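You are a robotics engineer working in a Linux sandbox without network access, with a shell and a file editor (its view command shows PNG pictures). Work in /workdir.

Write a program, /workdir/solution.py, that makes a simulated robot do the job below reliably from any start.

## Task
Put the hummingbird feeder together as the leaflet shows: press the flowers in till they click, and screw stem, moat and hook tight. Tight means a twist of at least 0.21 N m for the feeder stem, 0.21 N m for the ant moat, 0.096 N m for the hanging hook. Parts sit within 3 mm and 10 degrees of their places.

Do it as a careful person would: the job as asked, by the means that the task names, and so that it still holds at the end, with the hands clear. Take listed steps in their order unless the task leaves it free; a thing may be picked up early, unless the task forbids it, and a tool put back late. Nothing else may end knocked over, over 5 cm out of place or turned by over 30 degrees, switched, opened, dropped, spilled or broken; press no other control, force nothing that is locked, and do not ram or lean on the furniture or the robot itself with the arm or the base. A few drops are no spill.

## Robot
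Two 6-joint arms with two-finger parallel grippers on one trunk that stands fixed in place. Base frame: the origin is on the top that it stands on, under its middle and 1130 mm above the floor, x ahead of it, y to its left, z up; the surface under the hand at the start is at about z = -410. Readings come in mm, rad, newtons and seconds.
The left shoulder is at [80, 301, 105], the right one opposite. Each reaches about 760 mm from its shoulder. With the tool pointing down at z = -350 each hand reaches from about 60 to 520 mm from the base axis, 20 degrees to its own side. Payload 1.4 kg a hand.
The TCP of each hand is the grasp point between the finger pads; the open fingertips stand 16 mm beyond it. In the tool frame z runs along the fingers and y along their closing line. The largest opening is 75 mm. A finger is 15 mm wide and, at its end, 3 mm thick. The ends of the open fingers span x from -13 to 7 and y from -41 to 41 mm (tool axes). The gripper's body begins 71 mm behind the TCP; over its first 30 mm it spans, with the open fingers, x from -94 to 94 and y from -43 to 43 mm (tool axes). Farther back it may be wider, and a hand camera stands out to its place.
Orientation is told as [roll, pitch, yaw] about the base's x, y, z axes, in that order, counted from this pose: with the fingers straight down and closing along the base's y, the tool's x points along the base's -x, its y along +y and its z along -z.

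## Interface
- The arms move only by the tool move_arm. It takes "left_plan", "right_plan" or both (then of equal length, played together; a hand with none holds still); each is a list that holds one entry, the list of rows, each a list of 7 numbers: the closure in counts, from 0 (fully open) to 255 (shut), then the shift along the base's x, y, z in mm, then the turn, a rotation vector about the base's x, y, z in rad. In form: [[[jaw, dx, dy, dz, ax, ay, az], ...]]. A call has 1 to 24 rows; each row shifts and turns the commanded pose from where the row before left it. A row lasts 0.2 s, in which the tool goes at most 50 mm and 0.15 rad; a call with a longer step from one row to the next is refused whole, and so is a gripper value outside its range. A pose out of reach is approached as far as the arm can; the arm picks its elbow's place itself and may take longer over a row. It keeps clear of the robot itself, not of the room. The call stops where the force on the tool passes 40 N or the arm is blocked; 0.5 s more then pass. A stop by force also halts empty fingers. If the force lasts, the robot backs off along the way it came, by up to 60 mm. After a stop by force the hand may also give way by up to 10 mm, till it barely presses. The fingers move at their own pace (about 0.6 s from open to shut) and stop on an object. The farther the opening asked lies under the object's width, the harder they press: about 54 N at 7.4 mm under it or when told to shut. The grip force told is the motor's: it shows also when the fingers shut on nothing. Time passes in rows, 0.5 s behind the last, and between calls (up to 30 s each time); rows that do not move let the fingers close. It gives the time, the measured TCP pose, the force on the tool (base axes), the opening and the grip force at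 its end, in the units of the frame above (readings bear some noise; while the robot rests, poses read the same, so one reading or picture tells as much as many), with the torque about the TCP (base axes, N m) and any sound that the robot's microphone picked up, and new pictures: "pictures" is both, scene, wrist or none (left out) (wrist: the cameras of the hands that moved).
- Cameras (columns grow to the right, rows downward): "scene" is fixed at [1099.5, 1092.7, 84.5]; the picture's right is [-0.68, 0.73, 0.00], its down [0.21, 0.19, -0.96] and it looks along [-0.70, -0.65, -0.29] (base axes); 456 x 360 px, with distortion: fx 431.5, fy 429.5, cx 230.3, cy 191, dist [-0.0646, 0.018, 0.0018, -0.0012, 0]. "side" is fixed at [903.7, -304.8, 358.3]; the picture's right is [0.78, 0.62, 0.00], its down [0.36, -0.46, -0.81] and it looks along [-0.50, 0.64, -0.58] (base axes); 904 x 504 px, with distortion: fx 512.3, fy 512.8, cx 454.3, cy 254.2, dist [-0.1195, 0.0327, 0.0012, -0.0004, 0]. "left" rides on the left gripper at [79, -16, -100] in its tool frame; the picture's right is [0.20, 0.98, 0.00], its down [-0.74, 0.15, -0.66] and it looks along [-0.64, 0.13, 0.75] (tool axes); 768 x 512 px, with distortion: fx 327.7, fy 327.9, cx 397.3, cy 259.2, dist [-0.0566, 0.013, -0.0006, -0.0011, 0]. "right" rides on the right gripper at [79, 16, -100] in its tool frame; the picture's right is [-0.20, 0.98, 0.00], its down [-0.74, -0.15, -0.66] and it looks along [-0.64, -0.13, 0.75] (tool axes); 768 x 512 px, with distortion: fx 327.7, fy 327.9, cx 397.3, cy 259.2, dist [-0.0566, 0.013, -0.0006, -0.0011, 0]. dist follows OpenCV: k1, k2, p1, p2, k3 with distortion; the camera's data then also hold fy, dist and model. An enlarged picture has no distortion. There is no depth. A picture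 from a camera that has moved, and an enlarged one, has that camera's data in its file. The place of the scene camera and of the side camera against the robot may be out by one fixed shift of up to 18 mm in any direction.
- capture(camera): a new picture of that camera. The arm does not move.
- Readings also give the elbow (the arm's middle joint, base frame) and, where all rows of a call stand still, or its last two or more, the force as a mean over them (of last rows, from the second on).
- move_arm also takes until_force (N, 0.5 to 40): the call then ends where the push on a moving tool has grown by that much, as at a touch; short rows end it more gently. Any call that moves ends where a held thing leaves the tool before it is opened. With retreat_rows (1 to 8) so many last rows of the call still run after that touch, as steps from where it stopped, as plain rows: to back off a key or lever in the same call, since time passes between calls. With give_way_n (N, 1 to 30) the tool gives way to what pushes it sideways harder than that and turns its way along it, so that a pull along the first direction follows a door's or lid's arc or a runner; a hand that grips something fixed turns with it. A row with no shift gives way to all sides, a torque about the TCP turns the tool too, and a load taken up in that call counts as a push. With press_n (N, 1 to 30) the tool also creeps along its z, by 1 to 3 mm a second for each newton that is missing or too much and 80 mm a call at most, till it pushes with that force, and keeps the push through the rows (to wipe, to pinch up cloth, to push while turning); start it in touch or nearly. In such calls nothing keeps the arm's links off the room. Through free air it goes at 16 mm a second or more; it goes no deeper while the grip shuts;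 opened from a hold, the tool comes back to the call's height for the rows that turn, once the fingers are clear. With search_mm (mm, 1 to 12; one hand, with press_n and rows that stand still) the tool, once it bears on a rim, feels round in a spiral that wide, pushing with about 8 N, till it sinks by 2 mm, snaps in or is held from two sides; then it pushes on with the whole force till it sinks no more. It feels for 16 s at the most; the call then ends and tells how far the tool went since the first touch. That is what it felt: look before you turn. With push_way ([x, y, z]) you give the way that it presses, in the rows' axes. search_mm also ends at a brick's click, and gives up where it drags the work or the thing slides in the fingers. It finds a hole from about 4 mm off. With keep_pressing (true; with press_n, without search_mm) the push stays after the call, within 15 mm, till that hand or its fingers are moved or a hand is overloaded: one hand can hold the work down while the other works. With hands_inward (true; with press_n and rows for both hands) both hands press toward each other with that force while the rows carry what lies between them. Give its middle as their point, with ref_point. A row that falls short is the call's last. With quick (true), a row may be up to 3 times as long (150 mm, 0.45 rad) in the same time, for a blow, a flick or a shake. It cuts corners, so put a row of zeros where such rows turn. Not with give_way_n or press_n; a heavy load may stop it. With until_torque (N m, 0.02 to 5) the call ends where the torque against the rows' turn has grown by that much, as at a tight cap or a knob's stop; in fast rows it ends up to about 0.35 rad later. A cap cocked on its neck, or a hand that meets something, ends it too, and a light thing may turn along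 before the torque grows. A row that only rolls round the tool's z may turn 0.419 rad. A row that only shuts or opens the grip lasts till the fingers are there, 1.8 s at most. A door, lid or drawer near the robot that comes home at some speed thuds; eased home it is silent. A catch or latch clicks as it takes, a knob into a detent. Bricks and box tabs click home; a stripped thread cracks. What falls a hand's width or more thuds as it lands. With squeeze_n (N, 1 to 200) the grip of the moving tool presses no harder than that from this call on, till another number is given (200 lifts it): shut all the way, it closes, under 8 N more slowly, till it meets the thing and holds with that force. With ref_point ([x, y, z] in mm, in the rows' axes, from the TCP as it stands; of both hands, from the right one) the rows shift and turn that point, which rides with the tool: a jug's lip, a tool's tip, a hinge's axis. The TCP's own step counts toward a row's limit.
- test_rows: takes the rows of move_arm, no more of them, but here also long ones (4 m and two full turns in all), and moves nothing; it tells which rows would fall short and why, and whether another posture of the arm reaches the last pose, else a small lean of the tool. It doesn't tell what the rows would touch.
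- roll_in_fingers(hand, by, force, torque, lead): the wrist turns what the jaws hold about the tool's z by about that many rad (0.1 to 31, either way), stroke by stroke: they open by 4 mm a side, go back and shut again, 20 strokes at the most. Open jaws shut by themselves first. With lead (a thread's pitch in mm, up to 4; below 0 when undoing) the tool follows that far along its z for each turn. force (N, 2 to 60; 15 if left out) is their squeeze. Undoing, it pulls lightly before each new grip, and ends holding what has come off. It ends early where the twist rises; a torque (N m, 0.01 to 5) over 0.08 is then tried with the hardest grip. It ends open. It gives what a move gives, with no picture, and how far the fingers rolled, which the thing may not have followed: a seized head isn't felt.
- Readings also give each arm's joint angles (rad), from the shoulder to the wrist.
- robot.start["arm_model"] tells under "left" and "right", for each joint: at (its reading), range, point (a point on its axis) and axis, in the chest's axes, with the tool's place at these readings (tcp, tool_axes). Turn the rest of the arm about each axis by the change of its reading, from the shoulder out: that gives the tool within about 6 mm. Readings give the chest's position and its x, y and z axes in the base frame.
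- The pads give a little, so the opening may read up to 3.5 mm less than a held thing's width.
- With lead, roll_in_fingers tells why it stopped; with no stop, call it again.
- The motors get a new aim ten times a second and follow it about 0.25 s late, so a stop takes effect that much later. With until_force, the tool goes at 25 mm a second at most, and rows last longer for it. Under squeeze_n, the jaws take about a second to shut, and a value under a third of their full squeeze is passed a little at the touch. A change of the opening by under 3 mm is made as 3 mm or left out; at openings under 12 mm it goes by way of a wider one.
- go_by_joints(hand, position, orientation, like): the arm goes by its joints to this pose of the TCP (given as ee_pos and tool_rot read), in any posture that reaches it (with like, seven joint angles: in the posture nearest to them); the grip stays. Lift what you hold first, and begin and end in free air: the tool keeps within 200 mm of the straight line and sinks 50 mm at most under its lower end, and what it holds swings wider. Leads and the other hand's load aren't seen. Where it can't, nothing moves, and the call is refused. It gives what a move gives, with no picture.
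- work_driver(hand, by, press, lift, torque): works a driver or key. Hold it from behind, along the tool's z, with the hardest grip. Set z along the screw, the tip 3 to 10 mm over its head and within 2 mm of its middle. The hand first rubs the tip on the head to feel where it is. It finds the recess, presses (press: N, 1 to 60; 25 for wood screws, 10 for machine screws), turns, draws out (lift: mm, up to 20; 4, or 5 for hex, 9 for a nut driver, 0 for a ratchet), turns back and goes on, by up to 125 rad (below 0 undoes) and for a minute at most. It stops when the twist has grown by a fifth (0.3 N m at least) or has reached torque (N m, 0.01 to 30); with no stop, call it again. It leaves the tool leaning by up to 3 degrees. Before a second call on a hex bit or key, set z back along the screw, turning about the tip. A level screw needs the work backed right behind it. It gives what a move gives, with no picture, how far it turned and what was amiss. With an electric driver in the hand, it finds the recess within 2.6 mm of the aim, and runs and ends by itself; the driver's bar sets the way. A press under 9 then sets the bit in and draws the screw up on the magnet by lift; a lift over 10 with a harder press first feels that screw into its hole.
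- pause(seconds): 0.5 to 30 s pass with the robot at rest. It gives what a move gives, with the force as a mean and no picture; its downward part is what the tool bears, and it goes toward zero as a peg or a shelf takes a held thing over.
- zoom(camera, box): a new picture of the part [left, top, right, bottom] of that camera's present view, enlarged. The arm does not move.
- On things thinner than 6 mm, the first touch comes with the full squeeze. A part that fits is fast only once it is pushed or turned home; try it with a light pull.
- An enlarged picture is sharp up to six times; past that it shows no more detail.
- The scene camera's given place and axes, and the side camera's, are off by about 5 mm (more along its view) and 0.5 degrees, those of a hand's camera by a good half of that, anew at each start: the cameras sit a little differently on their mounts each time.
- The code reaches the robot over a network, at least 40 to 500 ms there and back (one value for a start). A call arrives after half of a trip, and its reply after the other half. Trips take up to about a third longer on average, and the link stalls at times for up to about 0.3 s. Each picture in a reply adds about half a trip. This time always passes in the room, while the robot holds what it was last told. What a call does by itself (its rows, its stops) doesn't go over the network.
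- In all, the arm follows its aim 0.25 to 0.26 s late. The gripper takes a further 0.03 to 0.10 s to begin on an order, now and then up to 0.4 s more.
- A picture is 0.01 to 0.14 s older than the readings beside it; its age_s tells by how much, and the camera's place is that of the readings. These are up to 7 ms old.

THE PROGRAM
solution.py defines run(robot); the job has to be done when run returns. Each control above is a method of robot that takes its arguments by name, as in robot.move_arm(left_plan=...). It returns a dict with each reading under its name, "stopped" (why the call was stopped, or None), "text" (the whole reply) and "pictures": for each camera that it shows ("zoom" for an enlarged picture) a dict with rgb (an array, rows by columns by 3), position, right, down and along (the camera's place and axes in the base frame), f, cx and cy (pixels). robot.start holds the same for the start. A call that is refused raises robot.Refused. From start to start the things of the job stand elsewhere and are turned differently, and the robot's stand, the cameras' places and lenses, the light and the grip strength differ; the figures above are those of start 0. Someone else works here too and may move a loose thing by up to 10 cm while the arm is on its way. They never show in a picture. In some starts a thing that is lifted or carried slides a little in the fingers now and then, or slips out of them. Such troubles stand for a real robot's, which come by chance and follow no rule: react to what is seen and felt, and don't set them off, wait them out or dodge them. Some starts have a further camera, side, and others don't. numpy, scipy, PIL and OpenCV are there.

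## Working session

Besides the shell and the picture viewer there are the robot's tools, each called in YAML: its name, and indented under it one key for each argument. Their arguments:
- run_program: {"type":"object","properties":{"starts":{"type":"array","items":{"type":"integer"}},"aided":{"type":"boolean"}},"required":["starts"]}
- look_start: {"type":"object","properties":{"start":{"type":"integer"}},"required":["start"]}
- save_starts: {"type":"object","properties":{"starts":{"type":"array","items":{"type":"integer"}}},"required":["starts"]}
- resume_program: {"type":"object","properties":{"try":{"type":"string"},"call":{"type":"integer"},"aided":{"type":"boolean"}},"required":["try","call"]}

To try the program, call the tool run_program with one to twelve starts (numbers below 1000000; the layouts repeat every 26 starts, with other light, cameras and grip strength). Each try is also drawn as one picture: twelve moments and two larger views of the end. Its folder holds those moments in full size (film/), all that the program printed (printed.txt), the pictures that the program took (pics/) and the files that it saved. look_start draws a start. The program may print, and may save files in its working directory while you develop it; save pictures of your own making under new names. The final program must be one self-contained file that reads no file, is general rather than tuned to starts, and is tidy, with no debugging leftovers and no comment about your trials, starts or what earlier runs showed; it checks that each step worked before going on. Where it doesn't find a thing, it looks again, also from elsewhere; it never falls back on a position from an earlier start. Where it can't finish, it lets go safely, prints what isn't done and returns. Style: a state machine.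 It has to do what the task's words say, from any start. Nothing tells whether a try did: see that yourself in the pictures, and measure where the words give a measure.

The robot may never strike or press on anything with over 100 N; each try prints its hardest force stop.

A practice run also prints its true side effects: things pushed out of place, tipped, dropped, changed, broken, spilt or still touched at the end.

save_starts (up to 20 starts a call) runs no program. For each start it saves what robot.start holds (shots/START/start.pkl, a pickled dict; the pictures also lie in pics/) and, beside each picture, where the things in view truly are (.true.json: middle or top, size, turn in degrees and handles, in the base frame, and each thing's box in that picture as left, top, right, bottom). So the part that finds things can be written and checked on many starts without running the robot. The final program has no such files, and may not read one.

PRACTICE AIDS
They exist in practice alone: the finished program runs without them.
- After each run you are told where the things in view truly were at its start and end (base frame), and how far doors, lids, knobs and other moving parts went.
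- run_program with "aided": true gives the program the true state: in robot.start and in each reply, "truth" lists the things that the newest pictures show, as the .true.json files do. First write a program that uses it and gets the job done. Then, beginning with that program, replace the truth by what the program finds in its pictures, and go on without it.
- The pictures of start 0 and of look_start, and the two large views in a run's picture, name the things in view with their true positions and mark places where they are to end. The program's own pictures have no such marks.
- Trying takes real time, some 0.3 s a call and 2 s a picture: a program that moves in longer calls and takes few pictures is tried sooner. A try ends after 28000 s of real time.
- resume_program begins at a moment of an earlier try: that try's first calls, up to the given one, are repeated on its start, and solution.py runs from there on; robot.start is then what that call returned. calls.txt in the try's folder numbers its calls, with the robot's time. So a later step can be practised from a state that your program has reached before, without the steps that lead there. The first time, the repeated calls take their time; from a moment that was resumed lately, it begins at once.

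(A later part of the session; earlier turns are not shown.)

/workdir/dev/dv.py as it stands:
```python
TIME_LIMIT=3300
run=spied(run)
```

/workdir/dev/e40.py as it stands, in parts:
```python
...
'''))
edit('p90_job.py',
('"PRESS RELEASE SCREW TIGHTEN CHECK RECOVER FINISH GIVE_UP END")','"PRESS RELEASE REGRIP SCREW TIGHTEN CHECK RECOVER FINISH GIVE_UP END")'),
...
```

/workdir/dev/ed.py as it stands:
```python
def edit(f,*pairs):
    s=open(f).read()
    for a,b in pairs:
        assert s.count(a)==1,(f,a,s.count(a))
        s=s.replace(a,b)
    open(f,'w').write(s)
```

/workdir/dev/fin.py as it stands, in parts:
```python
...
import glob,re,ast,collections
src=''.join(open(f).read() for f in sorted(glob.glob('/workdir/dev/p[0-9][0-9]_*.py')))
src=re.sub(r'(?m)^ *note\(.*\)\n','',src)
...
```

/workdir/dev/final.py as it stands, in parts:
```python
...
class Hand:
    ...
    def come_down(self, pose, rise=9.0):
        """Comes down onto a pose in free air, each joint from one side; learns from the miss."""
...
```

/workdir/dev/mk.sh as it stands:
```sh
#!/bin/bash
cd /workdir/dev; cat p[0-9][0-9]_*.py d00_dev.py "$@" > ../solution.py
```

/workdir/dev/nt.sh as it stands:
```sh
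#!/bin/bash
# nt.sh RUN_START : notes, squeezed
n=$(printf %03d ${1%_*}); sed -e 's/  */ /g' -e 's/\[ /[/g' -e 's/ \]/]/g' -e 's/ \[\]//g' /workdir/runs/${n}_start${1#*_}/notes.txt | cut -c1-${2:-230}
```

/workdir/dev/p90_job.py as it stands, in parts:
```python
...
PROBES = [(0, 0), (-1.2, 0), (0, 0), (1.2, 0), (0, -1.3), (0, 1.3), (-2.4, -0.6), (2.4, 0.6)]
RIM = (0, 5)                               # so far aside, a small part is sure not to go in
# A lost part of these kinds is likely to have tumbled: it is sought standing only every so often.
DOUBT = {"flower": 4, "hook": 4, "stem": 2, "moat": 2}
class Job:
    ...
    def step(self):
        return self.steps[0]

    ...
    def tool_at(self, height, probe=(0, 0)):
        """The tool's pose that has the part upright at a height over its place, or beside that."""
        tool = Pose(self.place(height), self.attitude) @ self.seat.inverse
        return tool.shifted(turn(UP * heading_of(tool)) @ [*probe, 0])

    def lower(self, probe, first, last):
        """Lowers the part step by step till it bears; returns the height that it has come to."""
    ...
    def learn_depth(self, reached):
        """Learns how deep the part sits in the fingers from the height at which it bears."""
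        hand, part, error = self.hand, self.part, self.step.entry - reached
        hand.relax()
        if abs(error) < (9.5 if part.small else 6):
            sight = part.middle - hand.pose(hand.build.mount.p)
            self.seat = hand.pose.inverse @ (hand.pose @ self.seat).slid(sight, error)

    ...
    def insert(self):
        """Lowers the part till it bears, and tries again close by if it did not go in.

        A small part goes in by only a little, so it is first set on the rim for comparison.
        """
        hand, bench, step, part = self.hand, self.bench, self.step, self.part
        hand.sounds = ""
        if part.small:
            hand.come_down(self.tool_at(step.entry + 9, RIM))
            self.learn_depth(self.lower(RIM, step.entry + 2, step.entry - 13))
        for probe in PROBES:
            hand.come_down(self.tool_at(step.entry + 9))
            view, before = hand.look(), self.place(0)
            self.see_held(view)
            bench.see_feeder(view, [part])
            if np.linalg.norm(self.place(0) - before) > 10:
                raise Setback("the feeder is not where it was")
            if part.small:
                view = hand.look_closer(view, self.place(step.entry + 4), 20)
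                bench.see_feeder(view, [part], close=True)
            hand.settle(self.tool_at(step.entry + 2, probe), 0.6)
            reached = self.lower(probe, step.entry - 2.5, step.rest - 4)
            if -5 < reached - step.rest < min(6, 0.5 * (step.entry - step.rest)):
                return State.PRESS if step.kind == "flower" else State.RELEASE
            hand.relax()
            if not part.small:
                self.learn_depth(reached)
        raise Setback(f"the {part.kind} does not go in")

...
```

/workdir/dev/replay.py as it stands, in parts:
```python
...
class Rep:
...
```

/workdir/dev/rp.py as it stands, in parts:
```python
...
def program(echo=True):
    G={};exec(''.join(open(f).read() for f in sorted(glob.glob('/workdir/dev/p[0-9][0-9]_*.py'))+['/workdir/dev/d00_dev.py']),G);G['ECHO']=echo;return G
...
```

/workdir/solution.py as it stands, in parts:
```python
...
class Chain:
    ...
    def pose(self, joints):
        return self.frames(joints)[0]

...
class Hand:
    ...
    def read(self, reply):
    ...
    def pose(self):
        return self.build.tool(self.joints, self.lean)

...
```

```bash
cd /workdir/dev; cat > /tmp/e3.py <<'EOF'
import sys; sys.path.insert(0,'/workdir/dev')
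from ed import edit
edit('p90_job.py',
('''RIM = (0, 5)                               # so far aside, a small part is sure not to go in
''',''),
('''            hand.come_down(self.tool_at(step.entry + 9, RIM))
            self.learn_depth(self.lower(RIM, step.entry + 2, step.entry - 13))
''','''            rim = (0, max(5, part.radius / 3))
            hand.come_down(self.tool_at(step.entry + 9, rim))
            self.learn_depth(self.lower(rim, step.entry + 2, step.entry - 13))
'''))
EOF
python3 /tmp/e3.py; ./nt.sh 32_286 200 | awk -F'[][]' '$2>=378 && $2<=410'; for r in 27 28 31 32; do grep -h SETBACK /workdir/runs/0${r}_start*/notes.txt | cut -d' ' -f3- | sed 's/\(flower\|hook\|moat\|stem\|ring\|guard\|cover\|shade\)/X/' | sort | uniq -c | sort -rn | head -8; echo; done
```

```text
[378] lower (0, 5) 36.75 [-1.92 4.47 39.31] T(358 337 z39 y106 t1) 
[380] down [0.7 0.07 0.56] [-1. -5. 0. 1. -1. -5.] [-1. 1. -1. -1. -1. -1.]
[381] held 3 0.96 [0.08 -0.05 -0.] [-0.22 -0.28] T(358 333 z47 y106 t1) [361.8 331.22 46.43]
[381] feeder 0 False 8 0.82 1072 [-0.25 -1.03 0.01] -0.18 T(342 368 z0 y89 t0)
[382] feeder 0 True 8 0.95 120 [0.32 0.16 0.] 0.00 T(342 368 z0 y89 t0)
[383] down [-0.29 0.4 0.22] [-1. -6. 1. 1. 0. -3.] [-1. 1. -1. -1. -1. -1.]
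[384] lower (0, 0) 36.00 [1.4 -0.15 38.12] T(361 331 z38 y106 t1) 
[385] lower (0, 0) 32.67 [1.34 0.04 37.86] T(361 331 z38 y106 t1) 
[387] down [0.42 0.43 -0.22] [-2. -6. 2. 0. 0. -3.] [-1. 1. -1. -1. -1. -1.]
[388] held 3 0.91 [0.07 -0.02 -0.] [-0.09 -0.18] T(359 331 z48 y106 t1) [362.12 330. 47.22]
[388] feeder 0 False 8 0.81 1088 [-0.17 0.49 0.01] 0.16 T(342 368 z0 y89 t0)
[389] feeder 0 True 8 0.93 120 [0.41 0.08 0.] -0.02 T(342 368 z0 y89 t0)
[390] down [0.98 -0.14 0.1] [-2. -6. -0. 2. 1. -3.] [-1. 1. -1. -1. -1. -1.]
[391] down [1.27 -0.41 -0.29] [-2. -6. -1. 3. 0. -4.] [-1. 1. -1. -1. -1. -1.]
[392] down [0.67 0.09 -0.78] [-2. -5. -3. 3. -2. -4.] [-1. 1. -1. -1. -1. -1.]
[393] down [-3.78 -0.61 0.28] [-2. -4. -4. 1. -2. -5.] [-1. 1. -1. -1. -1. -1.]
[393] SETBACK the hand does not come to its place
[393] == RECOVER flower
[395] == CARRY flower
[396] down [0.14 0.21 -0.35] [-2. -5. -2. 7. -2. -4.] [-1. 1. -1. -1. -1. -1.]
[397] held 3 0.90 [0.03 0.01 -0.] [0.09 -0.13] T(359 331 z84 y106 t2) [362.47 330.88 84.33]
[397] feeder 0 False 8 0.79 1240 [-0.29 -0.14 0.01] 0.07 T(342 368 z0 y89 t0)
[397] == INSERT flower
[398] down [0.96 0.01 -0.85] [-2. -4. -1. 3. -1. -4.] [-1. 1. -1. -1. -1. -1.]
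[399] lower (0, 5) 40.50 [-1.08 4.92 40.47] T(358 337 z40 y106 t1) 
[400] lower (0, 5) 36.75 [-1.82 4.84 38.59] T(357 337 z39 y106 t1) 
[401] lower (0, 5) 33.00 [-1.93 4.78 38.37] T(358 337 z39 y106 t2) 
[403] down [-0.41 0.59 0.21] [-2. -3. -5. 8. -2. -4.] [-1. 1. -1. -1. -1. -1.]
[404] held 3 0.97 [0.01 0.04 -0.] [0.07 -0.08] T(360 331 z47 y106 t2) [362.72 330.45 46.77]
[404] feeder 0 False 8 0.81 1074 [-0.04 0.15 0.] 0.01 T(342 368 z0 y89 t0)
[405] feeder 0 True 8 0.93 120 [0.36 0.17 0.] -0.02 T(342 368 z0 y89 t0)
[406] down [-0.58 0.46 -0.58] [-3. -3. -2. 4. -2. -5.] [-1. 1. -1. -1. -1. -1.]
[407] down [-0.53 -0.06 0.47] [-3. -2. -2. 3. 1. -3.] [-1. 1. -1. -1. -1. -1.]
[408] lower (0, 0) 36.00 [-0.3 -0.44 36.12] T(359 332 z36 y107 t2) 
[409] lower (0, 0) 32.67 [0.04 0.03 32.63] T(360 332 z32 y107 t1) 
[410] lower (0, 0) 29.33 [-0.28 -0.01 30.15] T(359 332 z30 y107 t1) 
      5 the arm was stopped on its way
      2 the X is not where it was
      1 the hand does not come to its place
      1 the feeder is not where it was
      1 the X does not click

     14 the X is not in sight
     12 the X has slipped out of the fingers
     10 the feeder has not come along
      2 the arm was stopped on its way
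      1 the hand does not come to its place
      1 the fingers missed the X
      1 the X is not where it was

     40 the hand cannot get at the X
     31 the X is not in sight
     12 the X has slipped out of the fingers
      4 the X is not where it was
      1 the arm was stopped on its way

     59 the X is not in sight
     15 the hand cannot get at the X
     11 the X is not where it was
      9 the X has slipped out of the fingers
      2 the hand does not come to its place
      1 the arm was stopped on its way
```

```bash
cd /workdir/dev; mkdir -p old/v33; cp p[0-9][0-9]_*.py old/v33/; python3 fin.py | tail -5; ./mk.sh dv.py; python3 -c "
import ast;ast.parse(open('/workdir/solution.py').read());print('ok')"; cat rp.py; cat > t43.py <<'EOF'
from rp import *
import sys
G=program(False)
r=Rep(sys.argv[1]);G['park_right_arm'](r);H=G['Hand'](r)
B=G['Bench'](*G['survey'](H));print([(p.kind,p.pose.p.round()) for p in B.things],[p.kind for p in B.unseen])
EOF
time python3 t43.py 32_272
```

```text
2158 lines
ok
from replay import *
def program(echo=True):
    G={};exec(''.join(open(f).read() for f in sorted(glob.glob('/workdir/dev/p[0-9][0-9]_*.py'))+['/workdir/dev/d00_dev.py']),G);G['ECHO']=echo;return G
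globals().update({k:v for k,v in program().items() if not k.startswith('__')})
def truth_parts(T):
    P=[]
    for t in T:
        k=t['name'].split()[-1];k='flower' if k=='port' else k
        if k in SHAPES and k!='holder': P.append(Part(k,Pose([*t['centre'][:2],t['foot_top_z'][0]],turn([0,0,np.radians(t['yaw'])]))))
    return P
def draw(view,rgb,parts,others=(),sc=1,reach=4):
    im=cv2.resize(rgb,None,fx=sc,fy=sc,interpolation=cv2.INTER_CUBIC)
    for p in parts:
        e=Edges(view,[p],[q for q in [*parts,*others] if q is not p],1.5)
        if len(e.points)<2: continue
        e.search(reach);m=e.misfit(e.points)
        for uv,f,d in zip(view.project(e.points),e.found,m):
            cv2.circle(im,tuple(((uv+0.5)*sc*16-8).astype(int)),14,(0,255,0) if f and abs(d)<1.5 else (0,0,255),-1,cv2.LINE_AA,4)
    return im
def recorded(run):
    """hand (calibrated), parts, and for each call (1-based): (tool pose, view or None, rgb, truth, reply)"""
    import os
    r=Rep(run);park_right_arm(r);H=Hand(r);f=rundir(run)+'/cal.pkl'
    if os.path.exists(f):
        e,H.table_colour,P=pickle.load(open(f,'rb'));H.build=Build(H.chain,H.build.read_mount,e);parts=[Part(k,Pose(p)) for k,p in P]
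    else:
        views,parts=survey(H)[:2];pickle.dump((H.build.errors,H.table_colour,[(p.kind,p.pose.p) for p in parts]),open(f,'wb'))
    H.joints=np.array(r.start['left_joint angles'])[REAL_JOINTS];C={};T=None
    for i,(n,k,rep) in enumerate(r.calls):
        if 'left_joint angles' in rep and n!='zoom' and n!='capture': H.read(rep)
        T=rep.get('truth') or T
        C[i+1]=(H.pose,H.opening,rep,T)
    def get(i):
        tool,op,rep,T=C[i];pic=list(fat(rep)['pictures'].values())[0];return H.view(pic,tool,op),pic['rgb'],tool
    return H,{p.kind:p for p in parts},C,get
def outline(view,rgb,parts,others=(),sc=1,box=None):
    """all visible contours"""
    im=cv2.resize(rgb,None,fx=sc,fy=sc,interpolation=cv2.INTER_CUBIC);eye=view.pose.p
    for p in parts:
        pts=p.contours(eye,3/view.scale(p.middle)/sc*2)[0];t=first_hit([*parts,*others],eye,unit(pts-eye))[0];pts=pts[t>np.linalg.norm(pts-eye,axis=1)-0.8]
        for uv in view.project(pts): cv2.circle(im,tuple(((uv+0.5)*sc*16-8).astype(int)),10,(0,255,255),-1,cv2.LINE_AA,4)
    return im if box is None else im[box[1]*sc:box[3]*sc,box[0]*sc:box[2]*sc]
[('dish', array([ 336.,  331., -410.])), ('ring', array([ 310.,  136., -410.])), ('guard', array([ 503.,  130., -410.])), ('cover', array([ 325.,  503., -410.])), ('shade', array([ 392.,  687., -410.])), ('moat', array([ 522.,  -15., -410.])), ('stem', array([ 556.,  284., -410.])), ('flower', array([ 479.,  536., -405.])), ('flower', array([ 461.,  505., -405.])), ('flower', array([ 515.,  515., -405.])), ('flower', array([ 497.,  484., -405.])), ('flower', array([ 443.,  474., -405.])), ('flower', array([ 478.,  453., -405.])), ('hook', array([ 444.,  309., -410.]))] []
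real	0m31.020s
user	0m34.263s
sys	0m0.407s
```

run_program:
  starts: [300,301,302,303,304,305,306,307,308,309,310,311]
  aided: false

```text
start 300: the program ran to its end; ended at 1939 s after 1018 calls; force stops 0; side effects: none; picture: runs/033_start300/film.png
truly, at the start (base frame, mm): nectar dish middle [343.0, 363.0, -379.0], turned 76.0 degrees; perch ring middle [275.0, 43.0, -404.0], turned 83.0 degrees; insect guard middle [474.0, 121.0, -402.0], turned 91.0 degrees; feeder cover middle [293.0, 535.0, -398.0], turned 94.0 degrees; sun shade middle [365.0, 710.0, -393.0], turned 80.0 degrees; flower port middle [483.0, 501.0, -394.0], turned 103.0 degrees; flower port middle [475.0, 536.0, -394.0], turned 103.0 degrees; flower port middle [467.0, 571.0, -394.0], turned 103.0 degrees; flower port middle [444.0, 492.0, -394.0], turned 103.0 degrees; flower port middle [436.0, 527.0, -394.0], turned 103.0 degrees; flower port middle [428.0, 562.0, -394.0], turned 103.0 degrees; feeder stem middle [365.0, 246.0, -361.0], turned 122.0 degrees; ant moat middle [439.0, -29.0, -390.0], turned 86.0 degrees; hanging hook middle [533.0, 392.0, -381.0], turned 124.0 degrees
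truly, at the end (base frame, mm): nectar dish middle [357.0, 368.0, -379.0], turned 64.0 degrees; perch ring middle [357.0, 367.0, -386.0], turned 133.0 degrees; insect guard middle [357.0, 367.0, -392.0], turned -140.0 degrees; feeder cover middle [357.0, 368.0, -370.0], turned 50.0 degrees; sun shade middle [357.0, 367.0, -288.0], turned 8.0 degrees; flower port middle [331.0, 337.0, -370.0], turned 97.0 degrees; flower port middle [317.0, 375.0, -370.0], turned 127.0 degrees; flower port middle [343.0, 405.0, -370.0], turned 99.0 degrees; flower port middle [382.0, 398.0, -370.0], turned 110.0 degrees; flower port middle [396.0, 361.0, -370.0], turned 123.0 degrees; flower port middle [370.0, 330.0, -370.0], turned 16.0 degrees; feeder stem middle [357.0, 368.0, -310.0], turned 117.0 degrees; ant moat middle [357.0, 368.0, -252.0], turned -176.0 degrees; hanging hook middle [357.0, 368.0, -213.0], turned -178.0 degrees; leaflet middle [66.0, 414.0, -277.0], turned 91.0 degrees
The feeder is put together.

start 301: the program ran to its end; ended at 1711 s after 967 calls; force stops 0; side effects: none; picture: runs/033_start301/film.png
truly, at the start (base frame, mm): nectar dish middle [341.0, 325.0, -379.0], turned 108.0 degrees; perch ring middle [306.0, 98.0, -404.0], turned 78.0 degrees; insect guard middle [495.0, 154.0, -402.0], turned 91.0 degrees; feeder cover middle [314.0, 493.0, -398.0], turned 85.0 degrees; sun shade middle [320.0, 730.0, -393.0], turned 99.0 degrees; flower port middle [467.0, 462.0, -394.0], turned 84.0 degrees; flower port middle [471.0, 497.0, -394.0], turned 84.0 degrees; flower port middle [475.0, 533.0, -394.0], turned 84.0 degrees; flower port middle [427.0, 466.0, -394.0], turned 84.0 degrees; flower port middle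 [431.0, 502.0, -394.0], turned 84.0 degrees; flower port middle [435.0, 538.0, -394.0], turned 84.0 degrees; feeder stem middle [550.0, 372.0, -361.0], turned 73.0 degrees; ant moat middle [469.0, 28.0, -390.0], turned 94.0 degrees; hanging hook middle [473.0, 372.0, -381.0], turned 85.0 degrees
truly, at the end (base frame, mm): nectar dish middle [346.0, 324.0, -379.0], turned 91.0 degrees; perch ring middle [346.0, 324.0, -386.0], turned 119.0 degrees; insect guard middle [346.0, 324.0, -392.0], turned 101.0 degrees; feeder cover middle [346.0, 324.0, -370.0], turned 37.0 degrees; sun shade middle [346.0, 324.0, -288.0], turned 32.0 degrees; flower port middle [309.0, 340.0, -370.0], turned 46.0 degrees; flower port middle [314.0, 300.0, -370.0], turned 57.0 degrees; flower port middle [350.0, 284.0, -370.0], turned 54.0 degrees; flower port middle [382.0, 308.0, -370.0], turned 43.0 degrees; flower port middle [378.0, 348.0, -370.0], turned 49.0 degrees; flower port middle [341.0, 364.0, -370.0], turned 50.0 degrees; feeder stem middle [346.0, 324.0, -310.0], turned -61.0 degrees; ant moat middle [346.0, 324.0, -252.0], turned 106.0 degrees; hanging hook middle [346.0, 324.0, -213.0], turned 176.0 degrees; leaflet middle [60.0, 355.0, -277.0], turned 95.0 degrees
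The feeder is put together.

start 302: the program ran to its end; ended at 1751 s after 966 calls; force stops 0; side effects: none; picture: runs/033_start302/film.png
truly, at the start (base frame, mm): nectar dish middle [320.0, 356.0, -379.0], turned 55.0 degrees; perch ring middle [252.0, 56.0, -404.0], turned 102.0 degrees; insect guard middle [486.0, 143.0, -402.0], turned 82.0 degrees; feeder cover middle [312.0, 540.0, -398.0], turned 90.0 degrees; sun shade middle [451.0, 706.0, -393.0], turned 104.0 degrees; flower port middle [454.0, 509.0, -394.0], turned 88.0 degrees; flower port middle [455.0, 545.0, -394.0], turned 88.0 degrees; flower port middle [456.0, 581.0, -394.0], turned 88.0 degrees; flower port middle [414.0, 510.0, -394.0], turned 88.0 degrees; flower port middle [415.0, 546.0, -394.0], turned 88.0 degrees; flower port middle [416.0, 582.0, -394.0], turned 88.0 degrees; feeder stem middle [474.0, 279.0, -361.0], turned 94.0 degrees; ant moat middle [435.0, 18.0, -390.0], turned 80.0 degrees; hanging hook middle [526.0, 370.0, -381.0], turned 124.0 degrees
truly, at the end (base frame, mm): nectar dish middle [320.0, 355.0, -379.0], turned 34.0 degrees; perch ring middle [320.0, 355.0, -386.0], turned -170.0 degrees; insect guard middle [320.0, 356.0, -392.0], turned 100.0 degrees; feeder cover middle [321.0, 355.0, -370.0], turned 46.0 degrees; sun shade middle [320.0, 355.0, -288.0], turned 28.0 degrees; flower port middle [310.0, 394.0, -370.0], turned 61.0 degrees; flower port middle [293.0, 327.0, -370.0], turned 60.0 degrees; flower port middle [282.0, 365.0, -370.0], turned 56.0 degrees; flower port middle [332.0, 317.0, -370.0], turned 62.0 degrees; flower port middle [359.0, 345.0, -370.0], turned 53.0 degrees; flower port middle [349.0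, 384.0, -370.0], turned 62.0 degrees; feeder stem middle [320.0, 355.0, -310.0], turned 81.0 degrees; ant moat middle [320.0, 355.0, -252.0], turned -152.0 degrees; hanging hook middle [320.0, 355.0, -213.0], turned -178.0 degrees; leaflet middle [76.0, 407.0, -277.0], turned 88.0 degrees
The feeder is put together.

start 303: the program ran to its end; ended at 1703 s after 964 calls; force stops 0; side effects: none; picture: runs/033_start303/film.png
truly, at the start (base frame, mm): nectar dish middle [314.0, 346.0, -379.0], turned 71.0 degrees; perch ring middle [289.0, 121.0, -404.0], turned 65.0 degrees; insect guard middle [514.0, 146.0, -402.0], turned 96.0 degrees; feeder cover middle [311.0, 517.0, -398.0], turned 91.0 degrees; sun shade middle [312.0, 734.0, -393.0], turned 68.0 degrees; flower port middle [456.0, 505.0, -394.0], turned 77.0 degrees; flower port middle [464.0, 540.0, -394.0], turned 77.0 degrees; flower port middle [472.0, 575.0, -394.0], turned 77.0 degrees; flower port middle [417.0, 514.0, -394.0], turned 77.0 degrees; flower port middle [425.0, 549.0, -394.0], turned 77.0 degrees; flower port middle [433.0, 584.0, -394.0], turned 77.0 degrees; feeder stem middle [472.0, 257.0, -361.0], turned 92.0 degrees; ant moat middle [455.0, 13.0, -390.0], turned 77.0 degrees; hanging hook middle [442.0, 360.0, -381.0], turned 109.0 degrees
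truly, at the end (base frame, mm): nectar dish middle [310.0, 342.0, -379.0], turned 57.0 degrees; perch ring middle [310.0, 342.0, -386.0], turned 114.0 degrees; insect guard middle [310.0, 342.0, -392.0], turned -143.0 degrees; feeder cover middle [310.0, 342.0, -370.0], turned 43.0 degrees; sun shade middle [310.0, 342.0, -288.0], turned 0.0 degrees; flower port middle [301.0, 381.0, -370.0], turned 22.0 degrees; flower port middle [271.0, 353.0, -370.0], turned 112.0 degrees; flower port middle [281.0, 314.0, -370.0], turned 41.0 degrees; flower port middle [319.0, 303.0, -370.0], turned -29.0 degrees; flower port middle [348.0, 330.0, -370.0], turned 49.0 degrees; flower port middle [339.0, 369.0, -370.0], turned 57.0 degrees; feeder stem middle [310.0, 342.0, -310.0], turned 79.0 degrees; ant moat middle [310.0, 342.0, -252.0], turned 93.0 degrees; hanging hook middle [310.0, 342.0, -213.0], turned 14.0 degrees
The feeder is put together.

start 304: the program ran to its end; ended at 2021 s after 1039 calls; force stops 0; side effects: none; picture: runs/033_start304/film.png
truly, at the start (base frame, mm): nectar dish middle [337.0, 355.0, -379.0], turned 93.0 degrees; perch ring middle [313.0, 164.0, -404.0], turned 90.0 degrees; insect guard middle [492.0, 217.0, -402.0], turned 85.0 degrees; feeder cover middle [346.0, 527.0, -398.0], turned 75.0 degrees; sun shade middle [344.0, 746.0, -393.0], turned 126.0 degrees; flower port middle [502.0, 449.0, -394.0], turned 65.0 degrees; flower port middle [517.0, 481.0, -394.0], turned 65.0 degrees; flower port middle [532.0, 514.0, -394.0], turned 65.0 degrees; flower port middle [466.0, 466.0, -394.0], turned 65.0 degrees; flower port middle [481.0, 498.0, -394.0], turned 65.0 degrees; flower port middle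 [496.0, 531.0, -394.0], turned 65.0 degrees; feeder stem middle [471.0, 317.0, -361.0], turned 66.0 degrees; ant moat middle [472.0, -13.0, -390.0], turned 88.0 degrees; hanging hook middle [520.0, 319.0, -381.0], turned 94.0 degrees
truly, at the end (base frame, mm): nectar dish middle [344.0, 358.0, -379.0], turned 80.0 degrees; perch ring middle [345.0, 358.0, -386.0], turned 110.0 degrees; insect guard middle [344.0, 358.0, -392.0], turned 94.0 degrees; feeder cover middle [344.0, 359.0, -370.0], turned 121.0 degrees; sun shade middle [344.0, 358.0, -288.0], turned 66.0 degrees; flower port middle [324.0, 324.0, -370.0], turned 9.0 degrees; flower port middle [364.0, 324.0, -370.0], turned -8.0 degrees; flower port middle [384.0, 359.0, -370.0], turned 36.0 degrees; flower port middle [363.0, 393.0, -370.0], turned 38.0 degrees; flower port middle [323.0, 393.0, -370.0], turned 60.0 degrees; flower port middle [304.0, 358.0, -370.0], turned 53.0 degrees; feeder stem middle [344.0, 358.0, -310.0], turned 45.0 degrees; ant moat middle [344.0, 358.0, -252.0], turned 179.0 degrees; hanging hook middle [343.0, 358.0, -213.0], turned 180.0 degrees; leaflet middle [59.0, 371.0, -277.0], turned 101.0 degrees
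The feeder is put together.

start 305: the program ran to its end; ended at 2090 s after 1027 calls; force stops 0; side effects: none; picture: runs/033_start305/film.png
truly, at the start (base frame, mm): nectar dish middle [369.0, 334.0, -379.0], turned 68.0 degrees; perch ring middle [263.0, 118.0, -404.0], turned 94.0 degrees; insect guard middle [496.0, 149.0, -402.0], turned 86.0 degrees; feeder cover middle [303.0, 512.0, -398.0], turned 85.0 degrees; sun shade middle [325.0, 729.0, -393.0], turned 80.0 degrees; flower port middle [466.0, 471.0, -394.0], turned 93.0 degrees; flower port middle [464.0, 507.0, -394.0], turned 93.0 degrees; flower port middle [463.0, 543.0, -394.0], turned 93.0 degrees; flower port middle [426.0, 469.0, -394.0], turned 93.0 degrees; flower port middle [424.0, 505.0, -394.0], turned 93.0 degrees; flower port middle [423.0, 541.0, -394.0], turned 93.0 degrees; feeder stem middle [510.0, 308.0, -361.0], turned 112.0 degrees; ant moat middle [520.0, 31.0, -390.0], turned 121.0 degrees; hanging hook middle [492.0, 405.0, -381.0], turned 99.0 degrees
truly, at the end (base frame, mm): nectar dish middle [384.0, 339.0, -379.0], turned 57.0 degrees; perch ring middle [383.0, 339.0, -386.0], turned 87.0 degrees; insect guard middle [383.0, 339.0, -392.0], turned 101.0 degrees; feeder cover middle [383.0, 338.0, -370.0], turned 42.0 degrees; sun shade middle [384.0, 338.0, -288.0], turned 17.0 degrees; flower port middle [391.0, 299.0, -370.0], turned 91.0 degrees; flower port middle [353.0, 312.0, -370.0], turned 42.0 degrees; flower port middle [345.0, 351.0, -370.0], turned 49.0 degrees; flower port middle [375.0, 377.0, -370.0], turned 56.0 degrees; flower port middle [413.0, 365.0, -370.0], turned 55.0 degrees; flower port middle [421.0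, 326.0, -370.0], turned 83.0 degrees; feeder stem middle [384.0, 339.0, -310.0], turned 91.0 degrees; ant moat middle [384.0, 339.0, -252.0], turned 132.0 degrees; hanging hook middle [383.0, 339.0, -213.0], turned 178.0 degrees; leaflet middle [39.0, 369.0, -277.0], turned 89.0 degrees
The feeder is put together.

start 306: the program ran to its end; ended at 1895 s after 982 calls; force stops 0; side effects: none; picture: runs/033_start306/film.png
truly, at the start (base frame, mm): nectar dish middle [341.0, 322.0, -379.0], turned 109.0 degrees; perch ring middle [300.0, 115.0, -404.0], turned 99.0 degrees; insect guard middle [497.0, 116.0, -402.0], turned 63.0 degrees; feeder cover middle [272.0, 513.0, -398.0], turned 99.0 degrees; sun shade middle [331.0, 739.0, -393.0], turned 85.0 degrees; flower port middle [461.0, 473.0, -394.0], turned 116.0 degrees; flower port middle [446.0, 506.0, -394.0], turned 116.0 degrees; flower port middle [430.0, 538.0, -394.0], turned 116.0 degrees; flower port middle [425.0, 456.0, -394.0], turned 116.0 degrees; flower port middle [410.0, 489.0, -394.0], turned 116.0 degrees; flower port middle [394.0, 521.0, -394.0], turned 116.0 degrees; feeder stem middle [518.0, 322.0, -361.0], turned 90.0 degrees; ant moat middle [462.0, -16.0, -390.0], turned 114.0 degrees; hanging hook middle [467.0, 371.0, -381.0], turned 66.0 degrees
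truly, at the end (base frame, mm): nectar dish middle [347.0, 328.0, -379.0], turned 98.0 degrees; perch ring middle [346.0, 328.0, -386.0], turned 110.0 degrees; insect guard middle [346.0, 328.0, -392.0], turned 78.0 degrees; feeder cover middle [346.0, 328.0, -370.0], turned 47.0 degrees; sun shade middle [346.0, 328.0, -288.0], turned 16.0 degrees; flower port middle [319.0, 299.0, -370.0], turned 71.0 degrees; flower port middle [307.0, 337.0, -370.0], turned 118.0 degrees; flower port middle [334.0, 366.0, -370.0], turned 126.0 degrees; flower port middle [373.0, 357.0, -370.0], turned 101.0 degrees; flower port middle [385.0, 319.0, -370.0], turned 116.0 degrees; flower port middle [358.0, 290.0, -370.0], turned 80.0 degrees; feeder stem middle [347.0, 328.0, -310.0], turned 63.0 degrees; ant moat middle [347.0, 328.0, -252.0], turned 125.0 degrees; hanging hook middle [347.0, 328.0, -213.0], turned -4.0 degrees; leaflet middle [64.0, 328.0, -277.0], turned 93.0 degrees
The feeder is put together.

start 307: the program ran to its end; ended at 2008 s after 947 calls; force stops 0; side effects: none; picture: runs/033_start307/film.png
truly, at the start (base frame, mm): nectar dish middle [345.0, 356.0, -379.0], turned 64.0 degrees; perch ring middle [315.0, 130.0, -404.0], turned 93.0 degrees; insect guard middle [506.0, 145.0, -402.0], turned 100.0 degrees; feeder cover middle [260.0, 551.0, -398.0], turned 88.0 degrees; sun shade middle [393.0, 725.0, -393.0], turned 69.0 degrees; flower port middle [490.0, 490.0, -394.0], turned 73.0 degrees; flower port middle [500.0, 525.0, -394.0], turned 73.0 degrees; flower port middle [511.0, 559.0, -394.0], turned 73.0 degrees; flower port middle [452.0, 502.0, -394.0], turned 73.0 degrees; flower port middle [462.0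, 536.0, -394.0], turned 73.0 degrees; flower port middle [473.0, 571.0, -394.0], turned 73.0 degrees; feeder stem middle [545.0, 272.0, -361.0], turned 92.0 degrees; ant moat middle [356.0, -25.0, -390.0], turned 52.0 degrees; hanging hook middle [547.0, 320.0, -381.0], turned 107.0 degrees
truly, at the end (base frame, mm): nectar dish middle [345.0, 355.0, -379.0], turned 52.0 degrees; perch ring middle [345.0, 356.0, -386.0], turned 115.0 degrees; insect guard middle [345.0, 355.0, -392.0], turned -137.0 degrees; feeder cover middle [344.0, 355.0, -370.0], turned 35.0 degrees; sun shade middle [344.0, 355.0, -288.0], turned 13.0 degrees; flower port middle [308.0, 372.0, -370.0], turned 58.0 degrees; flower port middle [311.0, 332.0, -370.0], turned 11.0 degrees; flower port middle [348.0, 315.0, -370.0], turned 47.0 degrees; flower port middle [380.0, 338.0, -370.0], turned 13.0 degrees; flower port middle [377.0, 378.0, -370.0], turned 57.0 degrees; flower port middle [341.0, 395.0, -370.0], turned 59.0 degrees; feeder stem middle [345.0, 355.0, -310.0], turned -11.0 degrees; ant moat middle [345.0, 355.0, -252.0], turned 83.0 degrees; hanging hook middle [344.0, 355.0, -213.0], turned -178.0 degrees
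The feeder is put together.

start 308: the program ran to its end; ended at 1977 s after 970 calls; force stops 0; side effects: none; picture: runs/033_start308/film.png
truly, at the start (base frame, mm): nectar dish middle [382.0, 335.0, -379.0], turned 107.0 degrees; perch ring middle [311.0, 39.0, -404.0], turned 89.0 degrees; insect guard middle [483.0, 153.0, -402.0], turned 98.0 degrees; feeder cover middle [288.0, 533.0, -398.0], turned 84.0 degrees; sun shade middle [310.0, 727.0, -393.0], turned 126.0 degrees; flower port middle [517.0, 469.0, -394.0], turned 102.0 degrees; flower port middle [510.0, 505.0, -394.0], turned 102.0 degrees; flower port middle [502.0, 540.0, -394.0], turned 102.0 degrees; flower port middle [478.0, 461.0, -394.0], turned 102.0 degrees; flower port middle [470.0, 496.0, -394.0], turned 102.0 degrees; flower port middle [463.0, 532.0, -394.0], turned 102.0 degrees; feeder stem middle [549.0, 366.0, -361.0], turned 60.0 degrees; ant moat middle [459.0, 16.0, -390.0], turned 112.0 degrees; hanging hook middle [498.0, 306.0, -381.0], turned 120.0 degrees
truly, at the end (base frame, mm): nectar dish middle [381.0, 341.0, -379.0], turned 95.0 degrees; perch ring middle [380.0, 341.0, -386.0], turned 119.0 degrees; insect guard middle [380.0, 341.0, -392.0], turned -172.0 degrees; feeder cover middle [381.0, 341.0, -370.0], turned 32.0 degrees; sun shade middle [380.0, 341.0, -288.0], turned 58.0 degrees; flower port middle [382.0, 301.0, -370.0], turned 78.0 degrees; flower port middle [347.0, 320.0, -370.0], turned 112.0 degrees; flower port middle [346.0, 360.0, -370.0], turned 123.0 degrees; flower port middle [379.0, 381.0, -370.0], turned 92.0 degrees; flower port middle [415.0, 362.0, -370.0], turned 124.0 degrees; flower port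 middle [416.0, 322.0, -370.0], turned 118.0 degrees; feeder stem middle [381.0, 341.0, -310.0], turned 31.0 degrees; ant moat middle [381.0, 341.0, -252.0], turned 125.0 degrees; hanging hook middle [380.0, 341.0, -213.0], turned 178.0 degrees; leaflet middle [70.0, 367.0, -277.0], turned 88.0 degrees
The feeder is put together.

start 309: the program ran to its end; ended at 2093 s after 1032 calls; force stops 0; side effects: none; picture: runs/033_start309/film.png
truly, at the start (base frame, mm): nectar dish middle [361.0, 351.0, -379.0], turned 108.0 degrees; perch ring middle [302.0, 133.0, -404.0], turned 94.0 degrees; insect guard middle [487.0, 140.0, -402.0], turned 80.0 degrees; feeder cover middle [336.0, 518.0, -398.0], turned 88.0 degrees; sun shade middle [345.0, 738.0, -393.0], turned 78.0 degrees; flower port middle [504.0, 492.0, -394.0], turned 65.0 degrees; flower port middle [519.0, 525.0, -394.0], turned 65.0 degrees; flower port middle [534.0, 557.0, -394.0], turned 65.0 degrees; flower port middle [468.0, 509.0, -394.0], turned 65.0 degrees; flower port middle [483.0, 542.0, -394.0], turned 65.0 degrees; flower port middle [498.0, 575.0, -394.0], turned 65.0 degrees; feeder stem middle [504.0, 357.0, -361.0], turned 107.0 degrees; ant moat middle [406.0, -31.0, -390.0], turned 69.0 degrees; hanging hook middle [527.0, 434.0, -381.0], turned 79.0 degrees
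truly, at the end (base frame, mm): nectar dish middle [386.0, 354.0, -379.0], turned 100.0 degrees; perch ring middle [386.0, 353.0, -386.0], turned 109.0 degrees; insect guard middle [386.0, 354.0, -392.0], turned 100.0 degrees; feeder cover middle [387.0, 353.0, -370.0], turned 50.0 degrees; sun shade middle [387.0, 353.0, -288.0], turned 3.0 degrees; flower port middle [347.0, 361.0, -370.0], turned 57.0 degrees; flower port middle [361.0, 323.0, -370.0], turned 73.0 degrees; flower port middle [400.0, 316.0, -370.0], turned 63.0 degrees; flower port middle [426.0, 346.0, -370.0], turned 15.0 degrees; flower port middle [412.0, 384.0, -370.0], turned 73.0 degrees; flower port middle [373.0, 391.0, -370.0], turned 57.0 degrees; feeder stem middle [386.0, 354.0, -310.0], turned 9.0 degrees; ant moat middle [386.0, 354.0, -252.0], turned 90.0 degrees; hanging hook middle [387.0, 354.0, -213.0], turned 1.0 degrees; leaflet middle [64.0, 293.0, -277.0], turned 98.0 degrees
The feeder is put together.

start 310: the program ran to its end; ended at 1889 s after 952 calls; force stops 0; side effects: none; picture: runs/033_start310/film.png
truly, at the start (base frame, mm): nectar dish middle [333.0, 301.0, -379.0], turned 93.0 degrees; perch ring middle [277.0, 100.0, -404.0], turned 90.0 degrees; insect guard middle [492.0, 137.0, -402.0], turned 116.0 degrees; feeder cover middle [265.0, 483.0, -398.0], turned 112.0 degrees; sun shade middle [353.0, 686.0, -393.0], turned 82.0 degrees; flower port middle [450.0, 456.0, -394.0], turned 78.0 degrees; flower port middle [458.0, 491.0, -394.0], turned 78.0 degrees; flower port middle [466.0, 526.0, -394.0], turned 78.0 degrees; flower port middle [411.0, 464.0, -394.0], turned 78.0 degrees; flower port middle [419.0,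 499.0, -394.0], turned 78.0 degrees; flower port middle [427.0, 535.0, -394.0], turned 78.0 degrees; feeder stem middle [550.0, 261.0, -361.0], turned 106.0 degrees; ant moat middle [452.0, 22.0, -390.0], turned 104.0 degrees; hanging hook middle [543.0, 374.0, -381.0], turned 111.0 degrees
truly, at the end (base frame, mm): nectar dish middle [339.0, 308.0, -379.0], turned 81.0 degrees; perch ring middle [339.0, 307.0, -386.0], turned 114.0 degrees; insect guard middle [339.0, 308.0, -392.0], turned -129.0 degrees; feeder cover middle [339.0, 308.0, -370.0], turned 60.0 degrees; sun shade middle [340.0, 307.0, -288.0], turned 122.0 degrees; flower port middle [319.0, 342.0, -370.0], turned 10.0 degrees; flower port middle [299.0, 308.0, -370.0], turned 41.0 degrees; flower port middle [319.0, 273.0, -370.0], turned 32.0 degrees; flower port middle [359.0, 273.0, -370.0], turned 22.0 degrees; flower port middle [379.0, 308.0, -370.0], turned 29.0 degrees; flower port middle [359.0, 342.0, -370.0], turned 35.0 degrees; feeder stem middle [339.0, 308.0, -310.0], turned -172.0 degrees; ant moat middle [339.0, 308.0, -252.0], turned 111.0 degrees; hanging hook middle [339.0, 308.0, -213.0], turned 173.0 degrees; leaflet middle [51.0, 370.0, -277.0], turned 88.0 degrees
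The feeder is put together.

start 311: the program ran to its end; ended at 1742 s after 983 calls; force stops 0; side effects: none; picture: runs/033_start311/film.png
truly, at the start (base frame, mm): nectar dish middle [320.0, 328.0, -379.0], turned 69.0 degrees; perch ring middle [288.0, 55.0, -404.0], turned 95.0 degrees; insect guard middle [507.0, 180.0, -402.0], turned 96.0 degrees; feeder cover middle [287.0, 529.0, -398.0], turned 78.0 degrees; sun shade middle [337.0, 738.0, -393.0], turned 78.0 degrees; flower port middle [474.0, 478.0, -394.0], turned 95.0 degrees; flower port middle [471.0, 514.0, -394.0], turned 95.0 degrees; flower port middle [467.0, 550.0, -394.0], turned 95.0 degrees; flower port middle [434.0, 475.0, -394.0], turned 95.0 degrees; flower port middle [431.0, 510.0, -394.0], turned 95.0 degrees; flower port middle [428.0, 546.0, -394.0], turned 95.0 degrees; feeder stem middle [473.0, 293.0, -361.0], turned 117.0 degrees; ant moat middle [467.0, 35.0, -390.0], turned 59.0 degrees; hanging hook middle [454.0, 398.0, -381.0], turned 93.0 degrees
truly, at the end (base frame, mm): nectar dish middle [334.0, 336.0, -379.0], turned 58.0 degrees; perch ring middle [332.0, 337.0, -386.0], turned 130.0 degrees; insect guard middle [333.0, 336.0, -392.0], turned 105.0 degrees; feeder cover middle [334.0, 336.0, -370.0], turned 28.0 degrees; sun shade middle [333.0, 336.0, -288.0], turned 14.0 degrees; flower port middle [332.0, 296.0, -370.0], turned 44.0 degrees; flower port middle [298.0, 317.0, -370.0], turned 42.0 degrees; flower port middle [300.0, 357.0, -370.0], turned 127.0 degrees; flower port middle [335.0, 376.0, -370.0], turned 92.0 degrees; flower port middle [369.0, 355.0, -370.0], turned 54.0 degrees; flower port middle [368.0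, 315.0, -370.0], turned 46.0 degrees; feeder stem middle [334.0, 336.0, -310.0], turned 99.0 degrees; ant moat middle [334.0, 336.0, -252.0], turned 68.0 degrees; hanging hook middle [333.0, 336.0, -213.0], turned 178.0 degrees; leaflet middle [53.0, 394.0, -277.0], turned 79.0 degrees
The feeder is put together.
```

View /workdir/runs/033_start300/film.png

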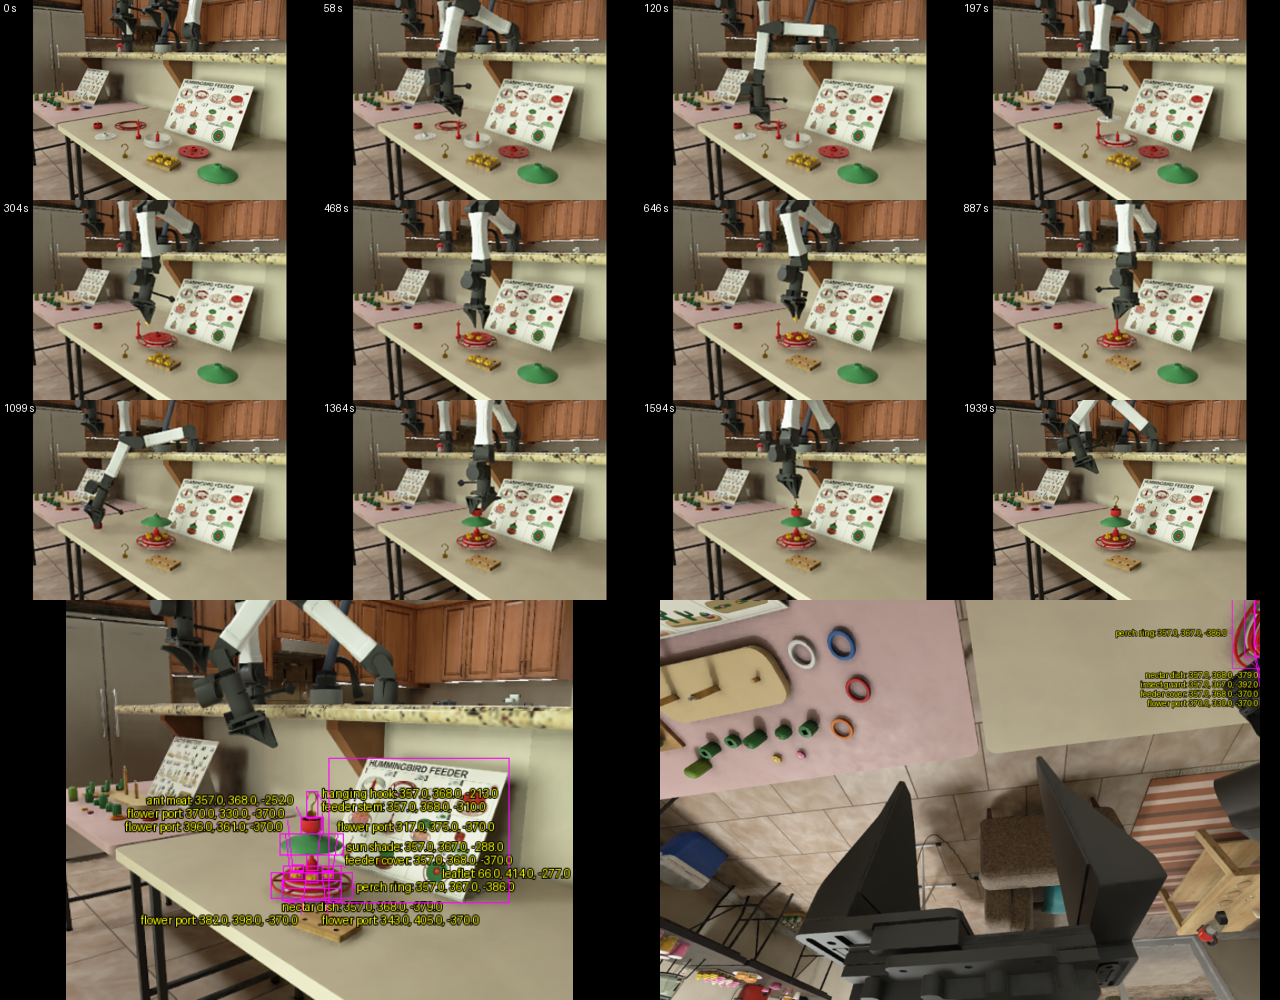

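```bash
cd /workdir/dev; for s in 300 301 302 303 304 305 306 307 308 309 310 311; do echo "== $s: snaps $(grep -c "'heard.*snap" ../runs/033_start$s/notes.txt)"; grep -h "SETBACK\|LOST\|tight after\|cpu" ../runs/033_start$s/notes.txt | tr '\n' ';' | cut -c1-600; echo; done; grep -h "heard" ../runs/033_start*/notes.txt | grep '!' | cut -d' ' -f3- | cut -c1-80 | sed 's/[0-9.]\+//g' | sort | uniq -c
```

```text
== 300: snaps 6
[537] tight after 3.04 idle 0.04;[762] tight after 3.06 idle 0.06;[1014] tight after 6.03 idle 0.04;[1018] cpu 75.05 MB 325;

== 301: snaps 6
[530] tight after 3.04 idle 0.05;[702] tight after 3.06 idle 0.07;[963] tight after 6.03 idle 0.04;[967] cpu 72.50 MB 326;

== 302: snaps 6
[534] tight after 3.08 idle 0.04;[711] tight after 3.05 idle 0.05;[962] tight after 6.03 idle 0.06;[966] cpu 70.97 MB 325;

== 303: snaps 6
[535] tight after 3.04 idle 0.04;[707] tight after 3.05 idle 0.04;[960] tight after 6.03 idle 0.04;[964] cpu 72.26 MB 326;

== 304: snaps 6
[576] tight after 3.05 idle 0.03;[777] tight after 3.05 idle 0.05;[1035] tight after 6.03 idle 0.04;[1039] cpu 74.81 MB 325;

== 305: snaps 6
[553] tight after 3.04 idle 0.05;[781] tight after 3.05 idle 0.05;[1023] tight after 6.03 idle 0.05;[1027] cpu 74.47 MB 326;

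== 306: snaps 6
[322] SETBACK the flower is not where it was;[565] tight after 3.03 idle 0.04;[745] tight after 3.06 idle 0.05;[978] tight after 6.03 idle 0.04;[982] cpu 88.06 MB 326;

== 307: snaps 6
[527] tight after 3.04 idle 0.04;[701] tight after 3.05 idle 0.05;[943] tight after 6.03 idle 0.04;[947] cpu 72.11 MB 325;

== 308: snaps 6
[546] tight after 3.03 idle 0.04;[721] tight after 3.05 idle 0.04;[966] tight after 6.03 idle 0.04;[970] cpu 73.07 MB 325;

== 309: snaps 6
[590] tight after 3.04 idle 0.03;[779] tight after 3.05 idle 0.06;[1028] tight after 6.02 idle 0.04;[1032] cpu 75.14 MB 326;

== 310: snaps 6
[531] tight after 3.06 idle 0.04;[704] tight after 3.05 idle 0.06;[948] tight after 6.03 idle 0.04;[952] cpu 70.36 MB 326;

== 311: snaps 6
[536] tight after 3.04 idle 0.03;[716] tight after 3.06 idle 0.05;[979] tight after 6.03 idle 0.04;[983] cpu 70.52 MB 325;

     72 ['heard: snap']
```

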